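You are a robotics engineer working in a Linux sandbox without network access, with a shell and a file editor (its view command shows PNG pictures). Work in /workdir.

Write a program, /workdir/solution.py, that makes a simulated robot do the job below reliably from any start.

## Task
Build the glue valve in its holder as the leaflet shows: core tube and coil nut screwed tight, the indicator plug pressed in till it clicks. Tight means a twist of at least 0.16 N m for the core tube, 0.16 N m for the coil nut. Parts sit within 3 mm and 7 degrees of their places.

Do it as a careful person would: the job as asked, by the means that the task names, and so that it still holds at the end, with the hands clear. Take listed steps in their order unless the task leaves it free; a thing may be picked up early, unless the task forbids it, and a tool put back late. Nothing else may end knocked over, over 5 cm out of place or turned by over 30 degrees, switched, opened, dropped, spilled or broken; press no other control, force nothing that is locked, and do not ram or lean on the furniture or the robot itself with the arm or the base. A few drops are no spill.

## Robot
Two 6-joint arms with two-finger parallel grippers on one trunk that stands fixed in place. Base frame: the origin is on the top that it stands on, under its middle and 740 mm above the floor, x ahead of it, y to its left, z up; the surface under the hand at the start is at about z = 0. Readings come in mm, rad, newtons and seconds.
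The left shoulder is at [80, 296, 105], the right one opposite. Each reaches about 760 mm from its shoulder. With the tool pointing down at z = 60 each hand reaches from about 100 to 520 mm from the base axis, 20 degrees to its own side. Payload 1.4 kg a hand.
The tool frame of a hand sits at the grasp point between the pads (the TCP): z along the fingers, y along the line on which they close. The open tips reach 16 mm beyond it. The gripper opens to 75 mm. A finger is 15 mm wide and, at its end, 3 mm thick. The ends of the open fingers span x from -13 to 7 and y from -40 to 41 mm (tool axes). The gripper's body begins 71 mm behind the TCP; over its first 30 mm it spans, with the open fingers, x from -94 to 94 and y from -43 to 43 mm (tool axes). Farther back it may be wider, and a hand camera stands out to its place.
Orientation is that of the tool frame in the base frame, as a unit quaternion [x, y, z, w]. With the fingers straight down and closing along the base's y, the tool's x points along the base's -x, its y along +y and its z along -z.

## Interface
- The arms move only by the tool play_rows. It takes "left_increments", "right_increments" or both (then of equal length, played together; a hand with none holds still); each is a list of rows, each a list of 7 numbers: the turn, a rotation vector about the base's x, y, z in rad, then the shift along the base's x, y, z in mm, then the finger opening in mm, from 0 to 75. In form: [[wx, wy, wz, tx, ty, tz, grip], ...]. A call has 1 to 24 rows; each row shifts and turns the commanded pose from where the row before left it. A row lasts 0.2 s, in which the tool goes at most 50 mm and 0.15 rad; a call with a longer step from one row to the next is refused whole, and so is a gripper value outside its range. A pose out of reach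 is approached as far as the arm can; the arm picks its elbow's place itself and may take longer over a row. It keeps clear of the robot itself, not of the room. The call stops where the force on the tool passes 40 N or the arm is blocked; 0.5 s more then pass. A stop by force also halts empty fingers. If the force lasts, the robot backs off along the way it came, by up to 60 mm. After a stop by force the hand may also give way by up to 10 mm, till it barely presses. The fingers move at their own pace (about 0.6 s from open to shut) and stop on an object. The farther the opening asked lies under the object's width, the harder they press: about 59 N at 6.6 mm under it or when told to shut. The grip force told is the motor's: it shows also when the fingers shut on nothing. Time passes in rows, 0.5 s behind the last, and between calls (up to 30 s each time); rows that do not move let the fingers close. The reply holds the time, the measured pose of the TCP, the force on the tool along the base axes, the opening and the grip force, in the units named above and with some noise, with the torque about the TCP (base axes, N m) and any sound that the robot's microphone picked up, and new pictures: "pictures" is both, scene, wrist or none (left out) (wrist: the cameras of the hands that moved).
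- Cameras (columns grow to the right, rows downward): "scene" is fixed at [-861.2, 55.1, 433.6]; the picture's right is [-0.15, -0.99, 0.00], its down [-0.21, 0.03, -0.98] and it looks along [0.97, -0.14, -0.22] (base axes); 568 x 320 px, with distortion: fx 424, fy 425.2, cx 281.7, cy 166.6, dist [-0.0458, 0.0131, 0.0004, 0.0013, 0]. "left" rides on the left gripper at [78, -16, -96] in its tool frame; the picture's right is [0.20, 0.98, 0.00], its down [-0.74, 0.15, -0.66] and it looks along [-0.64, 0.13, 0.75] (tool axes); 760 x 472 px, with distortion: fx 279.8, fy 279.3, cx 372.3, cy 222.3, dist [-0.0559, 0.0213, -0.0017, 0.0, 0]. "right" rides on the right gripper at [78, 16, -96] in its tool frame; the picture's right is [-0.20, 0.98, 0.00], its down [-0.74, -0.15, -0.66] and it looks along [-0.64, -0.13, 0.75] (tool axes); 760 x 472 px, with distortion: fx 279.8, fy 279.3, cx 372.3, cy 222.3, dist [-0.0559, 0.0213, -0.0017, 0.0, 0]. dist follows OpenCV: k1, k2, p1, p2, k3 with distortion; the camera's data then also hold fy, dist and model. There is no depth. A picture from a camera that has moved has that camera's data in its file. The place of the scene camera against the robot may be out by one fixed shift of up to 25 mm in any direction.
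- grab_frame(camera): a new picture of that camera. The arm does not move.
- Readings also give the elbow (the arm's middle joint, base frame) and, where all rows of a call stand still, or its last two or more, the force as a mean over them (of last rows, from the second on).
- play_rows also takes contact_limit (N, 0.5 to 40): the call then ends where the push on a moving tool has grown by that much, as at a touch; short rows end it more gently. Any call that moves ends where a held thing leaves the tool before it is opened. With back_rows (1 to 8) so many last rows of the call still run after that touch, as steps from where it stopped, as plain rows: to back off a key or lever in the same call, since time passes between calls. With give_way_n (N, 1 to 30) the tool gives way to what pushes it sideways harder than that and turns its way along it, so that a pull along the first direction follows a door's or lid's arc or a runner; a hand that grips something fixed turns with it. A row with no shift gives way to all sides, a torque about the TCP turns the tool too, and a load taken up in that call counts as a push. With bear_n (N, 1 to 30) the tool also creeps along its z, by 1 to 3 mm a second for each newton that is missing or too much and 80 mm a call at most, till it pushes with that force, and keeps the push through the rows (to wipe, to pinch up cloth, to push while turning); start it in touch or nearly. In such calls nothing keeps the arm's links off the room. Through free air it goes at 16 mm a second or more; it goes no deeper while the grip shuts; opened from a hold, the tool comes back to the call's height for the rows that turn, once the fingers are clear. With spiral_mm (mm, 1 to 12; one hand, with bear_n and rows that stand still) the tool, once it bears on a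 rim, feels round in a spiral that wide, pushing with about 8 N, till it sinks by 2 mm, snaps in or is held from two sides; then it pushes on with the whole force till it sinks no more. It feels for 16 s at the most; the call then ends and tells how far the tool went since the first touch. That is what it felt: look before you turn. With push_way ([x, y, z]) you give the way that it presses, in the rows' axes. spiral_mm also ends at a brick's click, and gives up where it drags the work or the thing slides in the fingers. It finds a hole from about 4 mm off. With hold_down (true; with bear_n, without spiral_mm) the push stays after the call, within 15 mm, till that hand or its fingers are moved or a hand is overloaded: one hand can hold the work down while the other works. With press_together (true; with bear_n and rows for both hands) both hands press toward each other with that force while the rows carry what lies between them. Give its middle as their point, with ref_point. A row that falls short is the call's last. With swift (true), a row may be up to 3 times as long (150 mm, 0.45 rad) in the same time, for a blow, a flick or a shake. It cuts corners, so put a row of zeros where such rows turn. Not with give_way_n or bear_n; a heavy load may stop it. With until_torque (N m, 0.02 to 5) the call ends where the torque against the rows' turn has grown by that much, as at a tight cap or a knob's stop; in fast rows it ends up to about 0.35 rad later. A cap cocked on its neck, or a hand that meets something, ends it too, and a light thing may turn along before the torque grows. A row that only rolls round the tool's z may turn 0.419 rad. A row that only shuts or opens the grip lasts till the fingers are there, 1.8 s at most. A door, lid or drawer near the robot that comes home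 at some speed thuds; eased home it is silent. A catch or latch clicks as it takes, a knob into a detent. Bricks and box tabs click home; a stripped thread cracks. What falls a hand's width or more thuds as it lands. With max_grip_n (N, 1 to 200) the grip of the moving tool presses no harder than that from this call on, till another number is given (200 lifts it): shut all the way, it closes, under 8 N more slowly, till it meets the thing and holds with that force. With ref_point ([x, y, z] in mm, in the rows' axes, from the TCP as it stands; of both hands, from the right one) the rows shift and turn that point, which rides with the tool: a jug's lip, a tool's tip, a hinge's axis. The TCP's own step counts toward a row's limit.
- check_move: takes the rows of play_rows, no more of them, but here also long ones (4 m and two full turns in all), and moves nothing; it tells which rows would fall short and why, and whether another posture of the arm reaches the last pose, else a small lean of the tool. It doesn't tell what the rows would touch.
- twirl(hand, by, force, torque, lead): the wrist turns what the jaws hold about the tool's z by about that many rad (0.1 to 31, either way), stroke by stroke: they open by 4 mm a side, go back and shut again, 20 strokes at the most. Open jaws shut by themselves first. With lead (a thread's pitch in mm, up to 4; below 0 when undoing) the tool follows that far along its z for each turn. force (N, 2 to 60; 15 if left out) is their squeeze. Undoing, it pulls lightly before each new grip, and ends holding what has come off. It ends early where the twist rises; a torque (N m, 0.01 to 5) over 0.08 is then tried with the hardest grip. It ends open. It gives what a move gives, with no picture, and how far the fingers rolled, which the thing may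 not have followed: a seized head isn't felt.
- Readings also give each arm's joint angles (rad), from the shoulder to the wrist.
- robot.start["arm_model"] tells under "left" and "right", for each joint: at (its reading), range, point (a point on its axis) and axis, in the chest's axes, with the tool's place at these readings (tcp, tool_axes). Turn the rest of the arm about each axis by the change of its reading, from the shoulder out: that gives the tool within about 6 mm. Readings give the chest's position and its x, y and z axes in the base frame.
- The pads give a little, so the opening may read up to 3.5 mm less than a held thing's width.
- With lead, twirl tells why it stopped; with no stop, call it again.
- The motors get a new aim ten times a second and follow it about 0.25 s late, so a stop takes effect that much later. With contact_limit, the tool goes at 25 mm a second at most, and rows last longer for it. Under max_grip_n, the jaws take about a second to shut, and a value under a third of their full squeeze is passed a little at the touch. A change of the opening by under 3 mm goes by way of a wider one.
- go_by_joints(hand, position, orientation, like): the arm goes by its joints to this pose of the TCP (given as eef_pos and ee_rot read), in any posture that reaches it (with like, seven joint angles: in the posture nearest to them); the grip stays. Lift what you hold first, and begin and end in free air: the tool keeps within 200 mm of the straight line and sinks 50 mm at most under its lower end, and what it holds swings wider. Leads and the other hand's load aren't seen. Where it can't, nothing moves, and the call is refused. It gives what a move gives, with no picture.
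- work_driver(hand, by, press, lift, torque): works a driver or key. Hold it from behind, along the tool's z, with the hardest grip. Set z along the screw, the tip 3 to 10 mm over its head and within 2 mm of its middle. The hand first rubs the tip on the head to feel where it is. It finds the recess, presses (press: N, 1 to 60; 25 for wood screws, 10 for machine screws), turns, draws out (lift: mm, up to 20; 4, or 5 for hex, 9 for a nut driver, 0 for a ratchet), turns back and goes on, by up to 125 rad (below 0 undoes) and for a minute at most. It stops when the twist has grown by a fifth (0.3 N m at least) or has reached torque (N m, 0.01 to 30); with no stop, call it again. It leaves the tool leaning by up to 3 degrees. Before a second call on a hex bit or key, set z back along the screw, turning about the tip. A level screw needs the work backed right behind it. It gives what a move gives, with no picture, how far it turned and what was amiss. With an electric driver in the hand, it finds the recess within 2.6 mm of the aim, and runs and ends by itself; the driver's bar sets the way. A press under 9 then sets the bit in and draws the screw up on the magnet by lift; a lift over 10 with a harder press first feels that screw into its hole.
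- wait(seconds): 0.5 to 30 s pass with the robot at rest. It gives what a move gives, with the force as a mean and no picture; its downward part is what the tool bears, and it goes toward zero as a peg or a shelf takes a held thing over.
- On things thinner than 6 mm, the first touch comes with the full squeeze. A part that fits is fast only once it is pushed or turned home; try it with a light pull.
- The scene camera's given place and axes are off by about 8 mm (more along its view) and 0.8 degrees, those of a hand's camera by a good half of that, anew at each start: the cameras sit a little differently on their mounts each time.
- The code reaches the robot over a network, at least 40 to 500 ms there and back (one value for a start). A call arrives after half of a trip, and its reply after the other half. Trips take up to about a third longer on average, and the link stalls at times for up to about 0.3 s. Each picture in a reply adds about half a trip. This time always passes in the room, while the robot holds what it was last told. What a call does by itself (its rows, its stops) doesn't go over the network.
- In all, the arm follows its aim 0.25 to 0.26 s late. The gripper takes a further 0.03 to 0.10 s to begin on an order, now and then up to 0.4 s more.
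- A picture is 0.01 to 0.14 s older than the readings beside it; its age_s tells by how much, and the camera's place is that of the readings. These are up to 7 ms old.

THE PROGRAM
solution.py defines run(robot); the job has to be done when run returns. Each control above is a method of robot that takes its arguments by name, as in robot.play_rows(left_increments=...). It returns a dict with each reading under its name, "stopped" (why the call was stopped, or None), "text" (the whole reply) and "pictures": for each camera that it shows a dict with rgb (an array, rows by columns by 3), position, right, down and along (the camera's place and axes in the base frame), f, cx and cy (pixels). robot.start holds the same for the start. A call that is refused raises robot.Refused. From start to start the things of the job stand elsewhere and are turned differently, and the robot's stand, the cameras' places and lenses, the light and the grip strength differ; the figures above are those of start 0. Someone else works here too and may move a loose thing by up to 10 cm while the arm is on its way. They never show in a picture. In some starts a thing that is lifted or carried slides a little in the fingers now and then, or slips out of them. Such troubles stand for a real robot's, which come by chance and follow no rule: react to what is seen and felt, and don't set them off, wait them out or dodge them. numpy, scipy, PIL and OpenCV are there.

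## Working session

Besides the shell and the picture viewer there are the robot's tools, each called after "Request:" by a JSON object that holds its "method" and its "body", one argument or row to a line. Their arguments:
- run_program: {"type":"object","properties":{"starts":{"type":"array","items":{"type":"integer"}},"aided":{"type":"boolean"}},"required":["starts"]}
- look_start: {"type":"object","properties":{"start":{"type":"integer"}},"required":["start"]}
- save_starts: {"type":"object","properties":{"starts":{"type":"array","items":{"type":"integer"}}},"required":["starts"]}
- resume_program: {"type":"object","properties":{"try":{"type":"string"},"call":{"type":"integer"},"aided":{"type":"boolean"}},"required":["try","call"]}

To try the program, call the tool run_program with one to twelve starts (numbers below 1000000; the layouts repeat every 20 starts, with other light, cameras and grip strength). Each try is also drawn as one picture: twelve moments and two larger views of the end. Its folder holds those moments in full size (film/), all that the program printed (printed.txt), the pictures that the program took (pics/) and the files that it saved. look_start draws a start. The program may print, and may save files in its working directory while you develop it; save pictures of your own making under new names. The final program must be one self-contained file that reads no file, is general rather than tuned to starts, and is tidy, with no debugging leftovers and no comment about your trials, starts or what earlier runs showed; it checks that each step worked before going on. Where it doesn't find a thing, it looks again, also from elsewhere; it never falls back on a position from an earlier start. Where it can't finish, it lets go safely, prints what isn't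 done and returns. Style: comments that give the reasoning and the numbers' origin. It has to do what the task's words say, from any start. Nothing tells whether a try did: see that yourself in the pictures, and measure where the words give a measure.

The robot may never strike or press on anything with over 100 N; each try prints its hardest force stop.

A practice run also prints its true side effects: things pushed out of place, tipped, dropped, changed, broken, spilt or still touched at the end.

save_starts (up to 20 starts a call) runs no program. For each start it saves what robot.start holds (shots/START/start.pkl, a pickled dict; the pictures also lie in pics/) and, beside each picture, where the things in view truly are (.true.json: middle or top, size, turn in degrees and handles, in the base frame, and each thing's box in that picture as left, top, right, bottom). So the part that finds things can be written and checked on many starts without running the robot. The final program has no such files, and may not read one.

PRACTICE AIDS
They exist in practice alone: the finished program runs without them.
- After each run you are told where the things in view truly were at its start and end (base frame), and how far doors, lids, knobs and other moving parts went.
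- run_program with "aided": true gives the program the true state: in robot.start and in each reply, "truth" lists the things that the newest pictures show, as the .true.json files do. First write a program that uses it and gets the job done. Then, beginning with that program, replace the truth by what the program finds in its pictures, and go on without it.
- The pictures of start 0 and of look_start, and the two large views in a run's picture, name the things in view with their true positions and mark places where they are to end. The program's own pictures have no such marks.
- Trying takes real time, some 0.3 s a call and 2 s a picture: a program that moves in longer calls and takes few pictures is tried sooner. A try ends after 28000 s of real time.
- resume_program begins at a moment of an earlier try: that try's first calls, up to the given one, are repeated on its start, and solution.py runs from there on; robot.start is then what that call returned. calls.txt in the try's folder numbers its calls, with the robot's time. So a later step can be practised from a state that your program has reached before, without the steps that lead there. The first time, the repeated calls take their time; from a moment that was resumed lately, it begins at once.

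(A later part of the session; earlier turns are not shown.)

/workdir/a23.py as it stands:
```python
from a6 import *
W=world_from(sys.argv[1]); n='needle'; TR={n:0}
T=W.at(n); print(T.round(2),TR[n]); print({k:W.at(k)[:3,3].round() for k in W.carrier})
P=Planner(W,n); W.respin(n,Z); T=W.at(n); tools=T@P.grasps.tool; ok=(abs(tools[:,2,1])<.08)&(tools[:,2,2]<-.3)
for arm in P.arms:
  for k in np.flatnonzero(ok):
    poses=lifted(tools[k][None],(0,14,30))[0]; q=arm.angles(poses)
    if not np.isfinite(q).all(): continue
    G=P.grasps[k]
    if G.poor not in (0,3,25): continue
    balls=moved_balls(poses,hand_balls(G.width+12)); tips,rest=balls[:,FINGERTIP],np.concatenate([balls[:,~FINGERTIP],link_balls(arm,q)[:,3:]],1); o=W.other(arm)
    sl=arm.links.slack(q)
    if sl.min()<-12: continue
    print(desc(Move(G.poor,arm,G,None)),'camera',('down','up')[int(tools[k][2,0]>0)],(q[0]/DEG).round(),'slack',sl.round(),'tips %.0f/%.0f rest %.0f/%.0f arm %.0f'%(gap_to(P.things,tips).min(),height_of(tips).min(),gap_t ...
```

```bash
cd /workdir && cat dev/common.py dev/log.py; cat off.py | head -60; cat a6.py; python3 a23.py runs/038_start52/ck_needle.pkl
```

```text
import sys
def truth_pose(t):
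    n=SHORT.get(t['name'],t['name']); c=np.array(t['centre']); R=turn(Z,t['yaw']+180*(n=='coil')); off={'body':7.3,'coil':13.5}.get(n,0)
    if t['tilt']>45: return pose(c)@R@turn(X,90)@pose((0,0,-t['size'][2]/2))
    return pose(c)@R@pose((-off,0,-t['size'][2]/2))
def draw(view,things,hiding=(),pad=14,size=400,text=None,gamma=.75,centre=None,mm=45):
    U=[view.outline(m,T,[t for j,t in enumerate(things) if j!=i]+list(hiding),3.5)[1] for i,(m,T) in enumerate(things)]
    c=view.pixels(centre).clip(-500,1500); r=int(mm*280/norm(centre-view.eye)); k=size/(2*r); lo=c.astype(int)-r
    M=np.array([[k,0,(.5-lo[0])*k-.5],[0,k,(.5-lo[1])*k-.5]])
    im=cv2.warpAffine(np.ascontiguousarray(view.rgb[:,:,::-1]),M,(size,size),flags=cv2.INTER_CUBIC); im=(255*(im/255.)**gamma).astype(np.uint8)
    for uu,c in zip(U,[(0,255,0),(255,0,255),(0,255,255),(255,255,0),(0,0,255)]*4):
        for p in (uu-lo+.5)*k-.5:
            if 0<=min(p) and max(p)<size: cv2.circle(im,(int(round(p[0]*4)),int(round(p[1]*4))),3,c,-1,cv2.LINE_AA,2)
    im=cv2.rotate(im,cv2.ROTATE_180)
    if text: cv2.putText(im,str(text),(3,15),0,.5,(0,0,0),3); cv2.putText(im,str(text),(3,15),0,.5,(255,255,255),1)
    return im
def now(g): return len(g.robot.log)-1+g.robot.base
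def show(g,shot,name,text=''):
    W=g.world; n=now(g); os.makedirs('o',exist_ok=True)
    if name not in W.carrier:
        trace(n,text,'(no %s)'%name)
        if name in W.lost: cv2.imwrite(f'o/{n:04d}.jpg',draw(shot,W.placed(),W.hiding(shot)[:2],centre=W.lost[name][:3,3],text=f'{n} {shot.arm.name[0]} lost {name} {text}'))
        return
    c=apply(W.at(name),corners_of(MODELS[name]).mean(0))
    cv2.imwrite(f'o/{n:04d}.jpg',draw(shot,W.placed(),W.hiding(shot)[:2],centre=c,text=f'{n} {shot.arm.name[0]} {name} {text}'))
    T,G=W.frame(name); st=STEPS.get(name); t=g.robot.truth.get(name); fresh=any(SHORT.get(x['name'])==name for x in g.reply.get('truth') or []); rel=''; mate=None
    if st:
        p=apply(T,st.nose*Z); M,GM=W.frame(st.mate); m=apply(M,st.mouth); d=(p-m)@W.at('holder')[:3,:3]
        if norm(d[:2])<40: mate=st.mate; rel=f'xy {d[:2]} depth {-d[2]:.1f} sd {np.sqrt(W.belief.cov((carry(p-T[:3,3])@G-carry(p-M[:3,3])@GM)[:3]).diagonal())}'
    trace(n,shot.arm.name[0],text,name,' '.join(f'{k[:3]}={v.quality:.2f}/{v.surprise:.1f}' for k,v in shot.seen.items() if k in(name,'holder',mate)),'|',rel,f'z {T[2,3]:.1f} tilt {angle_between(T[:3,2],Z):.1f}',*(('| true',[int(x) for x in t['centre']],'foot',int(t['foot_top_z'][0]),'tilt',t['tilt'],'yaw',int(t['yaw'])) if fresh else ()))
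    g.robot.log[-1]['world']=(dict(W.belief.value),{k:v and v.name for k,v in W.carrier.items()},shot.T,shot.own_hand[1],text,name)
_look=Rig.look
def look(g,arm,*a,**k):
    shot=_look(g,arm,*a,**k); f=sys._getframe(1)
    while f.f_code.co_name in('look','<lambda>','<listcomp>','<genexpr>'): f=f.f_back
    show(g,shot,TAG[0] or 'holder',f.f_code.co_name); return shot
Rig.look=look
def checkpoint(g,tag):
    n=now(g); W=g.world
    if not os.path.exists('shots.pkl'): pickle.dump([(x.arm.name,x.stance,dict(rgb=x.rgb,f=x.K[0,0],fy=x.K[1,1],cx=x.K[0,2],cy=x.K[1,2])) for x in W.shots],open('shots.pkl','wb'))
    pickle.dump((n,W.belief.value,W.belief.P,{k:v and v.name for k,v in W.carrier.items()},{h:{k:v for k,v in a.__dict__.items() if k not in('belief','links')} for h,a in W.arms.items()},{k:v for k,v in W.__dict__.items() if k not in('belief','arms','carrier','shots')}),open(f'ck_{tag}.pkl','wb'))
    trace('CHECKPOINT',tag,n)
def restore(R,path):
    d=os.path.dirname(path); n,value,P,car,arms,rest=pickle.load(open(path,'rb')); st=R.start; R.start=pickle.load(open(d+'/first.pkl','rb'))
    if hasattr(R,'log'): pickle.dump(R.start,open('first.pkl','wb'))
    g=Job(R); R.start=st; R.base=n; W=g.world; g.reply=st; g.fixed={x for x in('tube','nut','plug') if PARTS.index(x)<(PARTS+('check',)).index(path.split('ck_')[1][:-4])}
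    W.belief.value.update(value); W.belief.P=P; W.carrier={k:v and W.arms[v] for k,v in car.items()}; W.__dict__.update(rest)
    for h,(q,play),p in pickle.load(open(d+'/shots.pkl','rb')): a=W.arms[h]; a.q,a.play,a.opening=q,play,75; W.shots.append(Shot(p,a))
    for h,x in arms.items(): W.arms[h].__dict__.update(x)
    return g
_assemble=Job.assemble
def assemble(g,name):
    TAG[0]=name; checkpoint(g,name); _assemble(g,name); t=g.robot.truth.get(name)
    trace('*** ok',name,now(g),*((t['foot_top_z'][0],t['tilt']) if t else ()))
Job.assemble=assemble
_plan=Planner.plan
def plan(p,*a):
    m=_plan(p,*a); G=m.grasp.tool; T=p.world.at(p.name)
    (trace if m.spot is None else print)('plan',p.name,round(m.cost,1),m.arm.name,'lean',np.copysign(angle_between(G[:3,2],-Z),-G[2,0]).round(),'at',T[:3,3].round(),None if m.spot is None else m.spot[:3,3].round()); return m
Planner.plan=plan
_best=Finder.best
def best(f):
    b=_best(f); t=RB[0].truth.get(f.name); trace('find',f.name,len(f.shots),b and (round(b.merit,2),b.views,apply(b.T,f.middle).round(),b.T[2,2].round(1)),t and (t['centre'],t['tilt'])); return b
Finder.best=best
_lookout=Hands.lookout
def lookout(g,points,*a):
    sh=_lookout(g,points,*a); trace('lookout',points.mean(0).round(),sh and (sh.arm.name,sh.eye.round())); return sh
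Hands.lookout=lookout
_pulse=Rig.pulse
def pulse(g,arm,wanted):
    q,aim,kick=arm.q.copy(),arm.aim.copy(),arm.kick.copy(); _pulse(g,arm,wanted); g.robot.log[-1]['pulse']=(arm.name,q,aim,kick,wanted,arm.q.copy(),arm.aim.copy())
Rig.pulse=pulse
_play=Rig.play
def play(g,arm,aims,**k):
    q,aim=arm.q.copy(),arm.aim.copy(); r=_play(g,arm,aims,**k); g.robot.log[-1]['play']=(arm.name,q,aim,np.array(aims),arm.q.copy(),g.held_by(arm),sys._getframe(1).f_code.co_name); return r
Rig.play=play
_stroke=Builder.stroke
def stroke(g,arm,name,poses):
    R=[]
    try:
        for r in _stroke(g,arm,name,poses): R.append(r); yield r
    finally: trace('stroke',now(g),arm.name[0],np.round(R,2),arm.opening,g.reply[arm.name+'_grasp_force'])
Builder.stroke=stroke
_check=Job.check
def check(g):
    checkpoint(g,'check'); _check(g); trace('final',*[(n,round(g.depth(n),1),round((g.yaw(n)+90)%180-90,1)) for n in('body','coil','nut','plug')])
    print(*['%s %d/%d/%d'%(n[:3],t['foot_top_z'][0],t['tilt'],t['yaw']) for n in PARTS if (t:=g.robot.truth.get(n))])
Job.check=check
_Rinit=Rig.__init__
def Rinit(g,robot): _Rinit(g,robot); g.setbacks=g.setbacks[:2]
Rig.__init__=Rinit
import pickle, time, os, traceback, sys
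np.set_printoptions(suppress=True,precision=2,linewidth=170); cv2.setNumThreads(1)
_tr=open('trace.txt','w',buffering=1); _print=print
def trace(*a): _print(*a,file=_tr)
def print(*a): _print('@%d'%(len(RB[0].log)-1+RB[0].base),*a); trace('***',*a)
RB=[None]
class Logged:
    def __init__(s,robot): RB[0]=s; s._r=robot; s.start=robot.start; s.Refused=robot.Refused; s.log=[dict(call='start',args={},rep=robot.start,h=None,tag=None)]; s.t0=time.time(); s.c0=time.process_time(); s.truth={}; s.base=0
    def __getattr__(s,k):
        def f(**a):
            assert len(s.log)<LIMIT[0],'call limit'; rep=getattr(s._r,k)(**a); lite=dict(rep)
            lite['pictures']={h:{**p,'rgb':cv2.imencode('.jpg',p['rgb'],[1,97,cv2.IMWRITE_JPEG_SAMPLING_FACTOR,0x111111])[1]} for h,p in rep.get('pictures',{}).items()}
            s.log.append(dict(call=k,args=a,rep=lite,h=a.get('camera'),tag=TAG[0]))
            for t in rep.get('truth') or []: s.truth[SHORT.get(t['name'],t['name'])]=t
            if rep['stopped'] or 'short' in rep['text'] or 'hear' in rep['text']: print('!',k,rep['stopped'],[l[:160] for l in rep['text'].split('\n') if 'short' in l or 'hear' in l])
            return rep
        return f
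    def save(s): pickle.dump(s.log,open('log.pkl','wb')); print('real',round(time.time()-s.t0),'cpu',round(time.process_time()-s.c0),'sim',s.log[-1]['rep']['time_s'])
TAG=['']; LIMIT=[1700]
SHORT={'valve body':'body','brass nozzle':'nozzle','armature needle':'needle','return spring':'spring','core tube':'tube','round coil':'coil','coil nut':'nut','indicator plug':'plug','valve parts block':'rack'}
MMD=np.array([1,1,1,DEG,DEG,DEG])
from rp import *
def world_from(path):
    d=os.path.dirname(path); n,value,P,car,arms,rest=pickle.load(open(path,'rb')); W=World(pickle.load(open(d+'/first.pkl','rb')))
    W.belief.value.update(value); W.belief.P=P; W.carrier={k:v and W.arms[v] for k,v in car.items()}; W.__dict__.update(rest)
    for h,x in arms.items(): W.arms[h].__dict__.update(x)
    for h,(q,play),p in pickle.load(open(d+'/shots.pkl','rb')): a=W.arms[h]; a.q,a.play,a.opening=q,play,75; W.shots.append(Shot(p,a))
    for h,x in arms.items(): W.arms[h].__dict__.update(x)
    return W
def desc(m):
    G=m.grasp.tool
    return '%.1f %s lean %.0f h %.1f w %.0f'%(m.cost,m.arm.name[0],np.copysign(angle_between(G[:3,2],-Z),-G[2,0]),apply(G,PAD)[2],m.grasp.width)+('' if m.spot is None else ' -> %s z%.0f'%(m.spot[:2,3].round(),m.spot[2,2]))
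def world_at(run,part,call):
    """world of a checkpoint, moved on to the newest look at or before a call"""
    W=world_from(f'runs/{run}/ck_{part}.pkl'); L=pickle.load(open(f'runs/{run}/log.pkl','rb')); base=0
    for n in range(call,0,-1):
        if 'world' in L[n]: break
    value,car=L[n]['world'][:2]; W.belief.value.update(value); W.carrier={k:v and W.arms[v] for k,v in car.items()}
    for a in W.arms.values(): a.read(L[call]['rep'])
    g=Job.__new__(Job); g.world=W; return g,W
from off import *
from multiprocessing import Pool
def load(s):
    W,shots,TR=shots_of(s); W.shots=shots
    value,P,car,W.clutter=pickle.load(open(f'v/w_{s:02d}.pkl','rb')); W.belief.value.update(value); W.belief.P=P; W.carrier=car
    g=Job.__new__(Job); g.world=W
    for a in W.arms.values(): a.opening=75; a.q=g.stance(a,0,180,160,3)
    for a in W.arms.values(): g.choose_home(a)
    for a in W.arms.values(): a.q=a.home
    return g,W,TR
def one(s):
    cv2.setNumThreads(1); g,W,TR=load(s); out=f'{s}: homes '+str([round(a.home[0]/DEG) for a in W.arms.values()])
    for n in PARTS:
        if n not in W.carrier: W.set_down(n,truth_pose(TR[n]) if n in TR else resting(n,ways_to_rest(n)[0],(300,0)),spread(1,1))
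    for n in PARTS:
        if n[:3] not in os.environ.get('P',n): W.set_down(n,place_of(W,n,STEPS[n].seat,(STEPS[n].yaws or (0,))[0]),spread(1,1)); continue
        t0=time.time(); out+=f'\n   {n}:'
        try:
            for k in range(3):
                m=Planner(W,n).plan(); out+=' | '+desc(m)
                if m.spot is None: break
                W.set_down(n,m.spot,spread(1,1))
            W.set_down(n,place_of(W,n,STEPS[n].seat,(STEPS[n].yaws or (0,))[0]),spread(1,1))
            if n in THREADED: a,tl=Planner(W,n).strokes(*THREADED[n][:2]); out+=f' strokes {a.name} {len(tl)*6}'
            if n=='coil': p=Planner(W,n); out+=' straighten '+desc(p.cheapest(p.where_it_is()))
        except Trouble as e: out+=f' TROUBLE {e}'; W.set_down(n,place_of(W,n,STEPS[n].seat,(STEPS[n].yaws or (0,))[0]),spread(1,1))
        out+=f' ({time.time()-t0:.0f}s)'
    print(out,flush=True)
if __name__=='__main__': Pool(2).map(one,[int(a) for a in sys.argv[1:]] or range(20),1)
[[ -0.    -0.52  -0.85 172.65]
 [ -0.     0.85  -0.52 263.77]
 [  1.     0.    -0.     6.34]
 [  0.     0.     0.     1.  ]] 0
{'holder': array([315., -75.,   0.]), 'leaflet': array([494., 112.,  -0.]), 'rack': array([227.,  87.,  -0.]), 'plug': array([286.,  59.,  21.]), 'spring': array([246.,  77.,  24.]), 'coil': array([ 474., -196.,   -0.]), 'nut': array([ 249., -348.,    0.]), 'tube': array([189., -68.,   0.]), 'needle': array([173., 264.,   6.]), 'body': array([315., -75.,  25.]), 'nozzle': array([315., -75.,  13.])}
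0.0 r lean -60 h 30.0 w 13 camera down [87. 60. 39. 59. 24. 49.] slack [29. 25. 19.] tips -2/-1 rest -44/35 arm -114
0.0 r lean -52 h 30.0 w 13 camera down [89. 53. 55. 46. 30. 49.] slack [42. 39. 35.] tips -4/-1 rest -45/24 arm -117
0.0 r lean -45 h 30.0 w 13 camera down [91. 48. 66. 35. 37. 48.] slack [51. 51. 47.] tips -5/-1 rest -44/7 arm -103
0.0 r lean -38 h 30.0 w 13 camera down [93. 45. 75. 23. 43. 46.] slack [45. 45. 45.] tips -6/-1 rest -44/-10 arm -83
0.0 r lean -30 h 30.0 w 13 camera down [95. 44. 83. 11. 50. 42.] slack [38. 38. 38.] tips -6/-0 rest -45/-27 arm -61
0.0 r lean -22 h 30.0 w 13 camera down [97. 43. 90. -4. 56. 37.] slack [32. 32. 32.] tips -7/-0 rest -50/-44 arm -44
0.0 r lean 38 h 30.0 w 13 camera up [  99.   48.   88.   13.   47. -127.] slack [-9. -9. -9.] tips -9/-8 rest -68/-34 arm -57
0.0 r lean 45 h 30.0 w 13 camera up [  98.   47.   83.   23.   40. -125.] slack [-7. -7. -7.] tips -9/-2 rest -62/-21 arm -55
0.0 r lean 52 h 30.0 w 13 camera up [  97.   48.   77.   33.   33. -123.] slack [-5. -5. -5.] tips -9/-1 rest -54/-7 arm -61
0.0 r lean 60 h 30.0 w 13 camera up [  95.   49.   70.   43.   26. -123.] slack [-5. -5. -5.] tips -9/-1 rest -45/7 arm -69
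0.0 r lean 68 h 30.0 w 13 camera up [  93.   51.   62.   52.   20. -123.] slack [-5. -5. -5.] tips -9/-1 rest -45/19 arm -85
0.0 r lean 75 h 30.0 w 13 camera up [  91.   56.   51.   63.   13. -124.] slack [-6. -6. -6.] tips -9/-1 rest -42/26 arm -104
3.0 r lean -52 h 20.0 w 13 camera down [88. 54. 52. 47. 30. 48.] slack [41. 38. 34.] tips 1/-1 rest -44/24 arm -117
3.0 r lean -45 h 20.0 w 13 camera down [90. 50. 64. 35. 36. 47.] slack [52. 50. 47.] tips -1/-1 rest -45/7 arm -109
3.0 r lean -38 h 20.0 w 13 camera down [92. 46. 73. 23. 43. 45.] slack [45. 45. 45.] tips -2/-1 rest -45/-10 arm -91
3.0 r lean -30 h 20.0 w 13 camera down [94. 45. 82. 10. 49. 41.] slack [39. 39. 39.] tips -3/-0 rest -45/-27 arm -70
3.0 r lean -22 h 20.0 w 13 camera down [96. 44. 89. -4. 55. 36.] slack [33. 33. 33.] tips -4/-0 rest -46/-44 arm -49
3.0 r lean 38 h 20.0 w 13 camera up [  98.   49.   87.   12.   46. -128.] slack [-10. -10. -11.] tips -8/-8 rest -62/-34 arm -57
3.0 r lean 45 h 20.0 w 13 camera up [  97.   48.   82.   23.   40. -126.] slack [-8. -8. -8.] tips -8/-2 rest -56/-21 arm -56
3.0 r lean 52 h 20.0 w 13 camera up [  96.   48.   76.   33.   33. -124.] slack [-6. -6. -6.] tips -8/-1 rest -48/-7 arm -65
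3.0 r lean 60 h 20.0 w 13 camera up [  94.   50.   68.   43.   26. -124.] slack [-6. -6. -6.] tips -8/-1 rest -44/7 arm -78
3.0 r lean 68 h 20.0 w 13 camera up [  92.   53.   59.   53.   19. -124.] slack [-6. -6. -6.] tips -8/-1 rest -42/19 arm -95
3.0 r lean 75 h 20.0 w 13 camera up [  90.   57.   47.   64.   13. -125.] slack [-7. -7. -7.] tips -7/-1 rest -44/26 arm -109
25.0 r lean -90 h 24.0 w 48 camera down [ 70.  41. 100. -22. -49. -24.] slack [39. 39. 39.] tips 11/1 rest -17/-49 arm -10
25.0 r lean -90 h 24.0 w 48 camera down [ 72.  41.  91.  -1. -43. -32.] slack [45. 45. 45.] tips 11/1 rest -19/-26 arm -32
25.0 r lean -90 h 24.0 w 48 camera down [ 75.  43.  79.  17. -35. -37.] slack [53. 53. 53.] tips 11/1 rest -19/-3 arm -53
25.0 r lean -90 h 24.0 w 48 camera down [ 77.  48.  65.  35. -28. -39.] slack [53. 51. 47.] tips 5/1 rest -20/20 arm -60
25.0 r lean -90 h 24.0 w 48 camera down [ 79.  57.  44.  54. -20. -41.] slack [34. 31. 26.] tips -3/1 rest -32/36 arm -85
0.0 l lean -150 h 30.0 w 13 camera up [ 12.  38. 129.  75.  21. -10.] slack [13. 10.  7.] tips 9/-14 rest -12/-47 arm 458
0.0 l lean -142 h 30.0 w 13 camera up [ 11.  30. 132.  72.  20. -13.] slack [16. 13.  9.] tips 9/-8 rest 0/-34 arm 446
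0.0 l lean -135 h 30.0 w 13 camera up [ 10.  21. 135.  69.  19. -16.] slack [19. 15. 11.] tips 9/-2 rest 6/-21 arm 434
0.0 l lean -128 h 30.0 w 13 camera up [  9.  13. 138.  66.  18. -19.] slack [22. 18. 14.] tips 9/-1 rest -2/-7 arm 422
0.0 l lean -120 h 30.0 w 13 camera up [  7.   5. 142.  64.  16. -22.] slack [24. 20. 16.] tips 9/-1 rest -8/7 arm 411
0.0 l lean -113 h 30.0 w 13 camera up [  4.  -4. 145.  62.  13. -26.] slack [26. 22. 17.] tips 9/-1 rest -12/19 arm 400
0.0 l lean -105 h 30.0 w 13 camera up [  1. -13. 147.  61.  11. -31.] slack [27. 23. 18.] tips 9/-1 rest -17/26 arm 391
0.0 l lean -97 h 30.0 w 13 camera up [ -4. -21. 150.  60.   7. -36.] slack [25. 24. 19.] tips 7/-0 rest -23/33 arm 382
0.0 l lean -90 h 30.0 w 13 camera down [-10. -29. 152.  60.   2. -42.] slack [23. 24. 20.] tips 5/0 rest -19/39 arm 375
0.0 l lean -83 h 30.0 w 13 camera down [-18. -37. 154.  61.  -4. -50.] slack [21. 23. 19.] tips 3/-0 rest -27/39 arm 370
0.0 l lean -75 h 30.0 w 13 camera down [-29. -42. 156.  62. -11. -61.] slack [19. 22. 18.] tips 1/-1 rest -34/38 arm 366
0.0 l lean -68 h 30.0 w 13 camera down [-42. -44. 157.  65. -20. -73.] slack [18. 19. 16.] tips -1/-1 rest -40/37 arm 358
0.0 l lean -60 h 30.0 w 13 camera down [-57. -42. 157.  69. -28. -89.] slack [18. 16. 12.] tips -2/-1 rest -44/35 arm 332
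0.0 l lean -52 h 30.0 w 13 camera down [ -71.  -36.  157.   73.  -34. -107.] slack [11. 11.  7.] tips -4/-1 rest -45/24 arm 315
0.0 l lean -45 h 30.0 w 13 camera down [ -82.  -26.  157.   76.  -37. -123.] slack [-5. -5. -5.] tips -5/-1 rest -44/7 arm 307
0.0 l lean 23 h 30.0 w 13 camera up [-112.   38.  147.   62.  -29.   16.] slack [26. 23. 18.] tips -9/-19 rest -33/-66 arm 255
0.0 l lean 30 h 30.0 w 13 camera up [-111.   28.  150.   60.  -28.   21.] slack [25. 24. 19.] tips -9/-14 rest -35/-47 arm 272
0.0 l lean 38 h 30.0 w 13 camera up [-109.   17.  153.   59.  -26.   26.] slack [22. 23. 19.] tips -9/-8 rest -38/-34 arm 273
0.0 l lean 45 h 30.0 w 13 camera up [-107.    6.  155.   59.  -24.   32.] slack [20. 21. 18.] tips -9/-2 rest -41/-21 arm 278
0.0 l lean 52 h 30.0 w 13 camera up [-103.   -5.  157.   60.  -22.   38.] slack [18. 20. 17.] tips -9/-1 rest -44/-7 arm 286
0.0 l lean 60 h 30.0 w 13 camera up [-98. -16. 158.  62. -20.  46.] slack [17. 19. 16.] tips -9/-1 rest -45/7 arm 292
0.0 l lean 68 h 30.0 w 13 camera up [-91. -26. 159.  63. -16.  55.] slack [16. 19. 15.] tips -9/-1 rest -45/19 arm 292
0.0 l lean 75 h 30.0 w 13 camera up [-82. -34. 159.  65. -11.  65.] slack [16. 18. 14.] tips -9/-1 rest -42/26 arm 300
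0.0 l lean 83 h 30.0 w 13 camera up [-70. -40. 158.  67.  -5.  78.] slack [17. 17. 13.] tips -9/-0 rest -44/33 arm 313
0.0 l lean 90 h 30.0 w 13 camera up [-55. -42. 157.  68.   2.  92.] slack [18. 16. 12.] tips -8/0 rest -45/39 arm 334
0.0 l lean 98 h 30.0 w 13 camera down [-41. -41. 155.  70.  10. 107.] slack [11. 11. 10.] tips -7/-0 rest -42/39 arm 362
0.0 l lean 105 h 30.0 w 13 camera down [-28. -36. 154.  72.  16. 121.] slack [-3. -3. -3.] tips -6/-1 rest -39/38 arm 390
3.0 l lean -150 h 20.0 w 13 camera up [ 13.  39. 126.  77.  21.  -9.] slack [11.  8.  5.] tips 14/-14 rest -23/-47 arm 466
3.0 l lean -142 h 20.0 w 13 camera up [ 12.  31. 129.  73.  20. -12.] slack [15. 12.  8.] tips 14/-8 rest -10/-34 arm 453
3.0 l lean -135 h 20.0 w 13 camera up [ 11.  23. 133.  70.  18. -15.] slack [18. 14. 11.] tips 14/-2 rest 6/-21 arm 441
3.0 l lean -128 h 20.0 w 13 camera up [ 10.  15. 136.  67.  17. -18.] slack [21. 17. 13.] tips 14/-1 rest 3/-7 arm 429
3.0 l lean -120 h 20.0 w 13 camera up [  8.   7. 140.  65.  15. -21.] slack [23. 20. 15.] tips 14/-1 rest -5/7 arm 417
3.0 l lean -113 h 20.0 w 13 camera up [  6.  -2. 143.  62.  13. -25.] slack [26. 22. 17.] tips 14/-1 rest -11/19 arm 407
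3.0 l lean -105 h 20.0 w 13 camera up [  3. -10. 146.  61.  10. -29.] slack [27. 23. 19.] tips 15/-1 rest -17/26 arm 397
3.0 l lean -97 h 20.0 w 13 camera up [ -2. -19. 149.  60.   7. -34.] slack [26. 24. 20.] tips 13/-0 rest -24/33 arm 388
3.0 l lean -90 h 20.0 w 13 camera down [ -7. -27. 151.  59.   2. -40.] slack [24. 25. 21.] tips 11/0 rest -22/39 arm 381
3.0 l lean -83 h 20.0 w 13 camera down [-14. -35. 153.  59.  -3. -47.] slack [22. 24. 21.] tips 8/-0 rest -20/39 arm 376
3.0 l lean -75 h 20.0 w 13 camera down [-24. -41. 155.  60. -10. -56.] slack [20. 23. 20.] tips 6/-1 rest -28/38 arm 371
3.0 l lean -68 h 20.0 w 13 camera down [-36. -44. 157.  63. -19. -67.] slack [18. 21. 18.] tips 4/-1 rest -35/37 arm 368
3.0 l lean -60 h 20.0 w 13 camera down [-50. -44. 157.  66. -28. -82.] slack [18. 18. 14.] tips 2/-1 rest -40/35 arm 343
3.0 l lean -52 h 20.0 w 13 camera down [-65. -38. 158.  70. -35. -99.] slack [17. 14. 10.] tips 1/-1 rest -44/24 arm 322
3.0 l lean -45 h 20.0 w 13 camera down [ -77.  -29.  158.   74.  -39. -117.] slack [1. 1. 1.] tips -1/-1 rest -45/7 arm 311
3.0 l lean 23 h 20.0 w 13 camera up [-110.   38.  149.   60.  -31.   17.] slack [26. 25. 20.] tips -7/-19 rest -39/-65 arm 254
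3.0 l lean 30 h 20.0 w 13 camera up [-109.   27.  152.   58.  -29.   23.] slack [23. 23. 20.] tips -8/-14 rest -40/-47 arm 275
3.0 l lean 38 h 20.0 w 13 camera up [-107.   16.  155.   58.  -28.   28.] slack [20. 21. 20.] tips -8/-8 rest -42/-34 arm 277
3.0 l lean 45 h 20.0 w 13 camera up [-104.    4.  157.   58.  -26.   34.] slack [18. 19. 19.] tips -8/-2 rest -44/-21 arm 283
3.0 l lean 52 h 20.0 w 13 camera up [-100.   -7.  159.   60.  -24.   41.] slack [16. 18. 17.] tips -8/-1 rest -45/-7 arm 291
3.0 l lean 60 h 20.0 w 13 camera up [-94. -18. 160.  61. -21.  49.] slack [15. 18. 16.] tips -8/-1 rest -44/7 arm 295
3.0 l lean 68 h 20.0 w 13 camera up [-86. -28. 160.  63. -17.  59.] slack [15. 18. 15.] tips -8/-1 rest -42/19 arm 297
3.0 l lean 75 h 20.0 w 13 camera up [-76. -36. 159.  65. -12.  71.] slack [16. 18. 14.] tips -7/-1 rest -44/26 arm 306
3.0 l lean 83 h 20.0 w 13 camera up [-63. -41. 158.  67.  -5.  84.] slack [17. 17. 13.] tips -7/-0 rest -45/33 arm 322
3.0 l lean 90 h 20.0 w 13 camera up [-49. -42. 157.  68.   2.  98.] slack [18. 16. 12.] tips -6/0 rest -44/39 arm 346
3.0 l lean 98 h 20.0 w 13 camera down [-35. -39. 155.  70.   9. 113.] slack [5. 5. 5.] tips -4/-0 rest -40/39 arm 374
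3.0 l lean 105 h 20.0 w 13 camera down [-23. -34. 153.  72.  15. 125.] slack [-7. -7. -7.] tips -3/-1 rest -34/38 arm 398
25.0 l lean -90 h 24.0 w 48 camera up [  -6.  -50.  158.   75.    2. -128.] slack [-10. -10. -10.] tips -23/2 rest -66/41 arm 372
25.0 l lean -90 h 24.0 w 48 camera up [  19.  -57.  162.   75.   12. -103.] slack [13. 10.  6.] tips -28/2 rest -68/33 arm 385
25.0 l lean -90 h 24.0 w 48 camera up [ 49. -52. 165.  76.  22. -72.] slack [10.  9.  5.] tips -31/1 rest -71/24 arm 300
25.0 l lean -90 h 24.0 w 48 camera up [ 70. -37. 167.  72.  26. -48.] slack [ 8. 11.  6.] tips -34/1 rest -74/8 arm 293
25.0 l lean -90 h 24.0 w 48 camera up [ 83. -16. 168.  64.  28. -32.] slack [ 7.  9. 11.] tips -35/1 rest -71/-10 arm 365
25.0 l lean -90 h 24.0 w 48 camera up [ 89.   5. 166.  57.  28. -22.] slack [ 9. 10. 11.] tips -34/-5 rest -71/-28 arm 452
25.0 l lean -90 h 24.0 w 48 camera up [ 93.  24. 163.  53.  29. -15.] slack [12. 12. 12.] tips -28/-13 rest -71/-46 arm 470
25.0 l lean -90 h 24.0 w 48 camera up [ 95.  41. 159.  51.  30.  -9.] slack [16. 16. 15.] tips -27/-20 rest -72/-73 arm 477
25.0 l lean -90 h 24.0 w 48 camera up [-45.  51. 115.  87.  -8.   6.] slack [ 1. -1. -4.] tips 11/-20 rest -48/-76 arm 295
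25.0 l lean -90 h 24.0 w 48 camera up [-45.  42. 119.  82.  -7.   7.] slack [6. 4. 1.] tips 11/-13 rest -47/-46 arm 295
25.0 l lean -90 h 24.0 w 48 camera up [-44.  32. 124.  77.  -7.   9.] slack [11.  8.  5.] tips 11/-5 rest -37/-28 arm 297
25.0 l lean -90 h 24.0 w 48 camera up [-43.  21. 129.  72.  -6.  11.] slack [16. 13.  9.] tips 11/1 rest -25/-10 arm 303
25.0 l lean -90 h 24.0 w 48 camera up [-42.  11. 134.  68.  -4.  14.] slack [20. 17. 13.] tips 11/1 rest -17/8 arm 313
25.0 l lean -90 h 24.0 w 48 camera up [-41.  -1. 139.  64.  -3.  16.] slack [24. 21. 16.] tips 11/1 rest -11/24 arm 328
25.0 l lean -90 h 24.0 w 48 camera up [-38. -12. 145.  60.  -1.  19.] slack [28. 24. 19.] tips 11/2 rest -19/33 arm 344
25.0 l lean -90 h 24.0 w 48 camera up [-35. -25. 149.  58.   2.  23.] slack [26. 26. 21.] tips 11/2 rest -31/41 arm 361
25.0 l lean -90 h 24.0 w 48 camera down [-29. -37. 154.  58.   7.  28.] slack [21. 24. 23.] tips 5/2 rest -45/41 arm 383
25.0 l lean -90 h 24.0 w 48 camera down [-20. -50. 158.  59.  14.  36.] slack [17. 20. 22.] tips -0/1 rest -57/39 arm 401
25.0 l lean -90 h 24.0 w 48 camera down [ -4. -60. 161.  63.  26.  50.] slack [14. 17. 19.] tips -5/1 rest -50/36 arm 412
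25.0 l lean -90 h 24.0 w 48 camera down [ 22. -61. 163.  71.  42.  76.] slack [12. 14. 11.] tips -10/1 rest -49/20 arm 385
25.0 l lean -90 h 24.0 w 48 camera down [ 52. -43. 164.  82.  50. 118.] slack [ 0.  0. -3.] tips -13/1 rest -60/-3 arm 305
```

```bash
cd /workdir && cat src/d_view.py src/e_links.py src/f_belief.py
```

```text
# ---------------------------------------------------------------- pictures

class View:
    """A picture without lens distortion, and the pose T of its camera."""

    def __init__(self, picture, T):
        self.T = T
        self.K = np.array([[picture['f'], 0, picture['cx']],
                           [0, picture.get('fy', picture['f']), picture['cy']], [0, 0, 1]])
        self.size = np.array(picture['rgb'].shape[1::-1])
        maps = cv2.initUndistortRectifyMap(self.K, np.array(picture.get('dist', np.zeros(5)), float), None,
                                           self.K, tuple(map(int, self.size)), cv2.CV_32FC1)
        self.rgb = cv2.remap(picture['rgb'], *maps, cv2.INTER_CUBIC, borderMode=cv2.BORDER_REPLICATE)
        lab = cv2.cvtColor(self.rgb.astype(np.float32) / 255, cv2.COLOR_RGB2Lab)
        self.lab = cv2.GaussianBlur(lab, (0, 0), .6)
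        # Edge directions as doubled angles, so that both sides of a line agree; a step
        # of 3 Lab units a pixel, a little above the grain, counts half.
        gx, gy = (cv2.Sobel(self.lab, cv2.CV_32F, *d) / 8 for d in ((1, 0), (0, 1)))
        xx, xy, yy = (gx * gx).sum(2), (gx * gy).sum(2), (gy * gy).sum(2)
        self.grain = cv2.GaussianBlur(np.dstack([xx - yy, 2 * xy]) / (xx + yy + 9)[..., None], (0, 0), 1)

    @property
    def eye(self):
        return self.T[:3, 3]

    def pixels(self, points):
        c = (points - self.eye) @ self.T[:3, :3]
        return c[..., :2] / np.maximum(c[..., 2:], 1) * self.K.diagonal()[:2] + self.K[:2, 2]

    def rays(self, uv):
        flat = (np.asarray(uv, float) - self.K[:2, 2]) / self.K.diagonal()[:2]
        return unit(np.concatenate([flat, np.ones_like(flat[..., :1])], -1)) @ self.T[:3, :3].T

    def coarse_cast(self, placed):
        """The paints of (model, pose) pairs as a picture, cast for every third pixel."""
        uv = np.mgrid[1:self.size[0] + 2:3, 1:self.size[1] + 2:3].T
        paint = cast(placed, self.eye, self.rays(uv).reshape(-1, 3))[1].reshape(uv.shape[:2])
        return paint.repeat(3, 0).repeat(3, 1)[:self.size[1], :self.size[0]]

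    def at_height(self, uv, z):
        d = self.rays(uv)
        return self.eye + d * (z - self.eye[2]) / np.minimum(d[..., 2:], -1e-3)

    def shows(self, points, hiding=()):
        uv = self.pixels(points)
        ok = ((uv > 3) & (uv < self.size - 4)).all(1)
        sight = points[ok] - self.eye
        ok[ok] = first_hit(hiding, self.eye, unit(sight)) > norm(sight) - .4
        return ok

    def outline(self, model, T, hiding=(), spacing=3.):
        """Visible edge points of a model, their pixels, and the normals of the edges there."""
        gap = spacing * norm(self.eye - T[:3, 3]) / self.K[0, 0]
        points, ways = map(np.vstack, zip(*(solid.edges(apply(inv(T), self.eye), gap) for solid in model)))
        points, ways = apply(T, points), ways @ T[:3, :3].T
        ok = self.shows(points, [(model, T), *hiding])
        uv = self.pixels(points[ok])
        along = unit(self.pixels(points[ok] + .1 * ways[ok]) - uv)
        return points[ok], uv, along[:, ::-1] * [-1, 1]

    def nearest_edges(self, uv, normals, reach):
        """Offset (pixels) and weight (0 to 1) of the best edge along each normal."""
        steps = np.arange(-reach - 1, reach + 1.01, .5)
        at = uv[:, None] + steps[:, None] * normals[:, None]
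        along = normals[:, None, ::-1] * [1, -1]
        colour = sum(sample(self.lab, at + k * along) for k in (-1, 0, 1)) / 3
        slope = norm(colour[:, 2:] - colour[:, :-2])
        before, here, after = slope[:, :-2], slope[:, 1:-1], slope[:, 2:]
        peak = (here >= before) & (here > after)
        offset = steps[2:-2] + .25 * (before - after) / np.minimum(before - 2 * here + after, -1e-6)
        merit = np.where(peak, here / (here + 4) * np.exp(-.5 * (offset / (.6 * reach)) ** 2), 0)
        best = np.arange(len(uv)), merit.argmax(1)
        return offset[best] * peak[best], peak[best] * here[best] ** 2 / (here[best] ** 2 + 9)

    def sensitivity(self, points, normals, origin):
        """Pixels along the normals for each change of a pose at `origin`."""
        c = (points - self.eye) @ self.T[:3, :3]
        m = normals * self.K.diagonal()[:2]
        g = np.c_[m, -(m * c[:, :2]).sum(1) / c[:, 2]] / c[:, 2:] @ self.T[:3, :3].T
        return np.c_[g, np.cross(points - origin, g)]

    def slide(self, model, T, cov, hiding):
        """Shift a model, as far as `cov` (3 x 3) allows, till it lies on edges. Gives a score and the pose."""
        points, uv, n = self.outline(model, T, hiding, 4.)
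        if len(uv) < 8:
            return -1, T
        middle = points.mean(0)
        A = self.sensitivity(np.array([middle, middle]), np.eye(2), middle)[:, :3]
        S = A @ cov @ A.T + .3 * np.eye(2)
        shifts = np.mgrid[-45:46, -45:46].reshape(2, -1).T
        doubt = (shifts @ inv(S) * shifts).sum(1)
        shifts, doubt = shifts[doubt < 11], doubt[doubt < 11]
        grain = sample(self.grain, uv + shifts[:, None])
        score = (grain[..., 0] * (n[:, 0] ** 2 - n[:, 1] ** 2) + grain[..., 1] * 2 * n.prod(1)).mean(1) - doubt / 200
        return score.max(), pose(cov @ A.T @ inv(S) @ shifts[score.argmax()]) @ T

    def search(self, model, T, cov, hiding):
        """The same for each step of the turn that is least known; a step moves the model's ends by 3 pixels."""
        corners = corners_of(model)
        middle = carry(T[:3, :3] @ corners.mean(0))[:3]
        across = np.eye(3) - np.outer(T[:3, 2], T[:3, 2]) * all(isinstance(solid, Lathe) for solid in model)
        variances, axes = np.linalg.eigh(across @ cov[3:, 3:] @ across)
        sd = np.sqrt(variances[-1]) + 1e-9
        step = 3 * norm(T[:3, 3] - self.eye) / self.K[0, 0] / (np.ptp(corners, axis=0).max() / 2) / sd
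        steps = step * np.arange(-int(2.5 / step), int(2.5 / step) + 1)
        way = cov[:, 3:] @ axes[:, -1] / sd * (len(steps) > 1)
        left = middle @ (cov - np.outer(way, way)) @ middle.T
        tried = [(*self.slide(model, nudge(T, k * way), left, hiding), k) for k in steps]
        return max(tried, key=lambda one: one[0] - one[2] ** 2 / 200)[1]


def sample(image, uv):
    uv = uv.astype(np.float32)
    return cv2.remap(image, uv[..., 0], uv[..., 1], cv2.INTER_LINEAR, borderMode=cv2.BORDER_REPLICATE)


def label_at(labels, uv):
    uv = uv.clip(-9, 9999).astype(np.float32)
    return cv2.remap(labels, uv[..., 0], uv[..., 1], cv2.INTER_NEAREST, borderValue=HIDDEN)


class Fit:
    """A model laid on the edges of a picture, near a pose that is known to `cov`.

    quality is the share of its edges that were found. info and pull are the picture's own
    part of the normal equations for the change from the expected pose.
    """

    def __init__(self, view, model, expected, cov, hiding):
        self.T = view.search(model, expected, cov, hiding)
        self.quality, self.count, self.surprise = 0, 0, 0
        prior = inv(cov + spread(.01, .01))
        for reach in 5, 3.5, 2.5, 1.5, 1.5:         # pixels
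            points, uv, normals = view.outline(model, self.T, hiding)
            if len(uv) < 8:
                self.quality = 0
                return
            offset, weight = view.nearest_edges(uv, normals, reach)
            A = view.sensitivity(points, normals, self.T[:3, 3])
            so_far, step = change_to(self.T, expected), np.zeros(6)
            for _ in range(5):
                miss = offset - A @ step
                weighted = A.T * weight / (1 + (miss / (.35 * reach)) ** 2) ** 2
                self.info = weighted @ A
                step = np.linalg.solve(self.info + prior, weighted @ offset - prior @ so_far)
            self.T = nudge(self.T, step)
        change = change_to(self.T, expected)
        self.pull = (self.info + prior) @ change
        self.surprise = np.sqrt(change @ prior @ change)
        self.quality, self.count = np.mean(weight * np.exp(-.5 * (miss / .6) ** 2)), len(uv)


# ---------------------------------------------------------------- kinematics

JOINTS = [0, 1, 3, 4, 5, 6]                 # of the seven readings, the third is no joint


class Links:
    """An arm as drawn: a swivel, three parallel hinges, a wrist swing and a roll.

    Its tool stands at Rz(q0) Ry(q1 + q2 + q3) Rx(q4) Rz(q5), and the last two axes meet, so
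    both ways of the kinematics have a closed form. The methods take stacks of postures.
    """

    def __init__(self, model, chest):
        point, axis = np.array(model['point'])[JOINTS] + chest, np.array(model['axis'])[JOINTS]
        self.sense = np.where([1, 0, 0, 0, 1, 1], np.sign(axis[0, 2]), 1)   # one arm counts mirrored
        self.range = np.sort(self.posture(np.transpose(model['range'])), axis=0).T
        wrist = point[4] + axis[4] * (axis[4] @ (point[5] - point[4]))
        chain = np.array([*point[:4], wrist, np.array(model['tcp']) + chest])
        self.base = chain[0]
        frames = self.frames(self.posture(model['at']))[[0, 1, 2, 3, 5]]
        self.links = np.einsum('kji,kj->ki', frames, np.diff(chain, axis=0)) * [1, 0, 1]

    def posture(self, readings):
        return (np.array(readings)[..., JOINTS] - [0, 0, 0, 0, np.pi / 2, 0]) * self.sense

    @staticmethod
    def frames(q):
        turns = rot(q[..., None] * [Z, Y, Y, Y, X, Z])
        return np.stack(list(itertools.accumulate(np.moveaxis(turns, -3, 0), np.matmul)), -3)

    def chain(self, q):
        """Tool pose; points on the six axes; the six axes."""
        R = self.frames(q)
        steps = (R[..., [0, 1, 2, 3, 5], :, :] @ self.links[..., None])[..., 0]
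        points = self.base + np.cumsum(np.insert(steps, 0, 0, axis=-2), -2)
        axes = (R @ np.array([Z, Y, Y, Y, X, Z])[..., None])[..., 0]
        return pose(points[..., 5, :], R[..., 5, :, :]), points[..., [0, 1, 2, 3, 4, 4], :], axes

    def tool(self, q):
        return self.chain(q)[0]

    def jacobian(self, q):
        T, points, axes = self.chain(q)
        return np.vstack([np.cross(axes, T[:3, 3] - points).T, axes.T])

    def angles(self, T):
        """Joint angles (elbow up) for tool poses; NaN where the arm is too short."""
        wrist = T[..., :3, 3] - T[..., :3, :3] @ self.links[4] - self.base
        swivel = np.arctan2(wrist[..., 1], wrist[..., 0])
        M = rot(-swivel[..., None] * Z) @ T[..., :3, :3]
        pitch = np.arctan2(M[..., 0, 2], M[..., 2, 2]) % (2 * np.pi)
        # In the arm's plane, as complex numbers z + i x, a hinge multiplies by exp(i q).
        post, upper, fore, palm = self.links[:4, 2] + 1j * self.links[:4, 0]
        span = wrist[..., 2] + 1j * norm(wrist[..., :2]) - post - palm * np.exp(1j * pitch)
        with np.errstate(invalid='ignore'):
            bend = np.arccos((abs(span) ** 2 - abs(upper) ** 2 - abs(fore) ** 2) / (2 * abs(upper * fore)))
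        elbow = bend - np.angle(fore / upper)
        shoulder = np.angle(span * np.conj(upper + fore * np.exp(1j * elbow)))
        return np.stack([swivel, shoulder, elbow, pitch - shoulder - elbow,
                         -np.arcsin(M[..., 1, 2].clip(-1, 1)), np.arctan2(M[..., 1, 0], M[..., 1, 1])], -1)

    def slack(self, q):
        """Degrees to the nearest joint limit; negative where q is no solution."""
        room = np.minimum(q - self.range[:, 0], self.range[:, 1] - q).min(-1)
        return np.nan_to_num(room / DEG, nan=-90)

    def weight(self, q):
        """Torque of the arm's weight on each joint (N m), from rough masses of the links."""
        T, points, axes = self.chain(q)
        hand = T[..., :3, 3] + T[..., :3, :3] @ [-30, 0, -85]
        middles = np.stack([*np.moveaxis(points[..., 1:5, :] + points[..., 2:, :], -2, 0) / 2, hand], -2)
        beyond = np.triu(np.ones((6, 6)))[:, 1:] * [1.3, 1., .45, .4, .75]
        lever = beyond @ middles - beyond.sum(1)[:, None] * points
        return (np.cross(lever, -9.81e-3 * Z) * axes).sum(-1)


# ---------------------------------------------------------------- what is known, and how well

class Belief:
    """One Kalman filter over the arms' errors, the cameras' mounts and the poses of all things.

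    A frame is a pair: a pose, and its Jacobian by the filter's state.
    """

    def __init__(self, sizes):
        ends = np.cumsum(list(sizes.values()))
        self.rows = {key: slice(end - n, end) for (key, n), end in zip(sizes.items(), ends)}
        self.value = {}
        self.P = np.zeros((ends[-1], ends[-1]))

    def put(self, key, value, cov, tie=None):
        """Set a block anew; `tie` tells how it depends on the present state."""
        rows = self.rows[key]
        tie = np.zeros((len(cov), len(self.P))) if tie is None else tie
        cross = tie @ self.P
        self.P[rows], self.P[:, rows] = cross, cross.T
        self.P[rows, rows] = cross @ tie.T + cov
        self.value[key] = value

    def loosen(self, key, cov):
        self.P[self.rows[key], self.rows[key]] += cov

    def fade(self, key, keep, cov):
        rows = self.rows[key]
        self.put(key, keep * self.value[key], cov, keep * np.eye(len(self.P))[rows])

    def ground(self):
        return np.eye(4), np.zeros((6, len(self.P)))

    def frame(self, key, parent):
        (T, G), local = parent, self.value[key]
        G = carry(T[:3, :3] @ local[:3, 3]) @ G
        G[:, self.rows[key]] += twice(T)
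        return T @ local, G

    def cov(self, G):
        return G @ self.P @ G.T

    def learn(self, G, info, pull):
        """Take in a measurement of G x, given by its normal equations."""
        gain = self.P @ G.T @ inv(np.eye(len(G)) + info @ self.cov(G))
        step = gain @ pull
        self.P -= gain @ info @ G @ self.P
        self.P = (self.P + self.P.T) / 2
        for key, old in self.value.items():
            change = step[self.rows[key]]
            self.value[key] = nudge(old, change) if old.ndim == 2 else old + change


def against(frame, other):
    """Jacobian of one frame as it appears to another (in the base's axes)."""
    return frame[1] - carry(frame[0][:3, 3] - other[0][:3, 3]) @ other[1]


# The links stand off the motors' readings by fixed offsets, by bending under their weight
# (degrees per N m), by play (degrees, behind the last movement) and by a rest that changes
# with the posture. Means and spreads were measured by looking at the holder from many sides.
ERRORS = np.r_[np.zeros(6), 0, .05, .15, .3, .7, 0, -.1, -.04, -.01, -.04, -.08, -.08] * DEG
ERRORS_SD = np.r_[np.full(6, 1.5), 0, .05, .08, .3, .4, 0, .04, .03, .03, .04, .04, .04] * DEG
REST_SD = np.array([.06, .06, .08, .15, .15, .15]) * DEG


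class Arm:
    """An arm as it truly stands."""

    def __init__(self, name, start, belief):
        self.name, self.belief = name, belief
        self.links = Links(start['arm_model'][name], np.array(start['chest position']))
        self.q = self.links.posture(start[name + '_joint angles'])
        self.play = np.zeros(6)
        self.read(start)
        picture = start['pictures'][name]
        axes = np.array([picture['right'], picture['down'], picture['along']]).T
        given = pose(picture['position'], rot(rotvec(axes)))
        belief.put((name, 'errors'), ERRORS, np.diag(ERRORS_SD ** 2))
        belief.put((name, 'rest'), np.zeros(6), np.diag(REST_SD ** 2))
        belief.put((name, 'foot'), pose(self.links.base), spread(.5, .1))
        belief.put((name, 'flange'), np.eye(4), spread(.7, .3))
        belief.put((name, 'camera'), inv(self.links.tool(self.q)) @ given, spread(5, .5))

    @staticmethod
    def blocks(name):
        return {(name, key): 18 if key == 'errors' else 6 for key in ('errors', 'rest', 'foot', 'flange', 'camera')}

    def read(self, reply):
        """Joint angles are told to 0.03 degrees, the tool's place to 0.1 mm: use both."""
        q = self.links.posture(reply[self.name + '_joint angles'])
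        J = self.links.jacobian(q)[:3]
        miss = reply[self.name + '_eef_pos'] - self.links.tool(q)[:3, 3]
        q += J.T @ np.linalg.solve(J @ J.T + (.1 / .03 / DEG) ** 2 * np.eye(3), miss)
        moved, self.q = q - self.q, q
        self.play = np.clip(self.play + moved / (.1 * DEG), -1, 1)
        self.opening = reply[self.name + '_opening']
        if (self.name, 'rest') in self.belief.value:
            keep = np.exp(-norm(moved) / .6)
            jitter = np.minimum(.015 * DEG + .1 * abs(moved), .04 * DEG)
            self.belief.fade((self.name, 'rest'), keep, np.diag((1 - keep ** 2) * REST_SD ** 2 + jitter ** 2))

    def causes(self, q, play):
        """What each of the 18 error numbers is multiplied by, as three rows of six."""
        return np.stack(np.broadcast_arrays(1., self.links.weight(q), play), -2)

    def error(self, q, play):
        errors, rest = (self.belief.value[self.name, key] for key in ('errors', 'rest'))
        return (self.causes(q, play) * errors.reshape(3, 6)).sum(-2) + rest

    def tool_frame(self, q=None, play=None):
        q, play = (self.q, self.play) if q is None else (q, play)
        true = q + self.error(q, play)
        foot, G = self.belief.frame((self.name, 'foot'), self.belief.ground())
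        T = foot @ pose(-self.links.base) @ self.links.tool(true)
        G, J = carry(T[:3, 3] - foot[:3, 3]) @ G, self.links.jacobian(true)
        G[:, self.belief.rows[self.name, 'errors']] = np.tile(J, 3) * self.causes(q, play).ravel()
        G[:, self.belief.rows[self.name, 'rest']] = J
        return self.belief.frame((self.name, 'flange'), (T, G))

    def camera_frame(self, *stance):
        return self.belief.frame((self.name, 'camera'), self.tool_frame(*stance))

    @property
    def T(self):
        return self.tool_frame()[0]

    def tool(self, q):
        """True tool poses at these readings."""
        foot, flange = (self.belief.value[self.name, key] for key in ('foot', 'flange'))
        return foot @ pose(-self.links.base) @ self.links.tool(q + self.error(q, self.play)) @ flange

    def angles(self, T):
        """The readings at which the tool truly has these poses."""
        foot, flange = (self.belief.value[self.name, key] for key in ('foot', 'flange'))
        q = true = self.links.angles(pose(self.links.base) @ inv(foot) @ T @ inv(flange))
        for _ in range(2):
            q = true - self.error(q, self.play)
        return q
```

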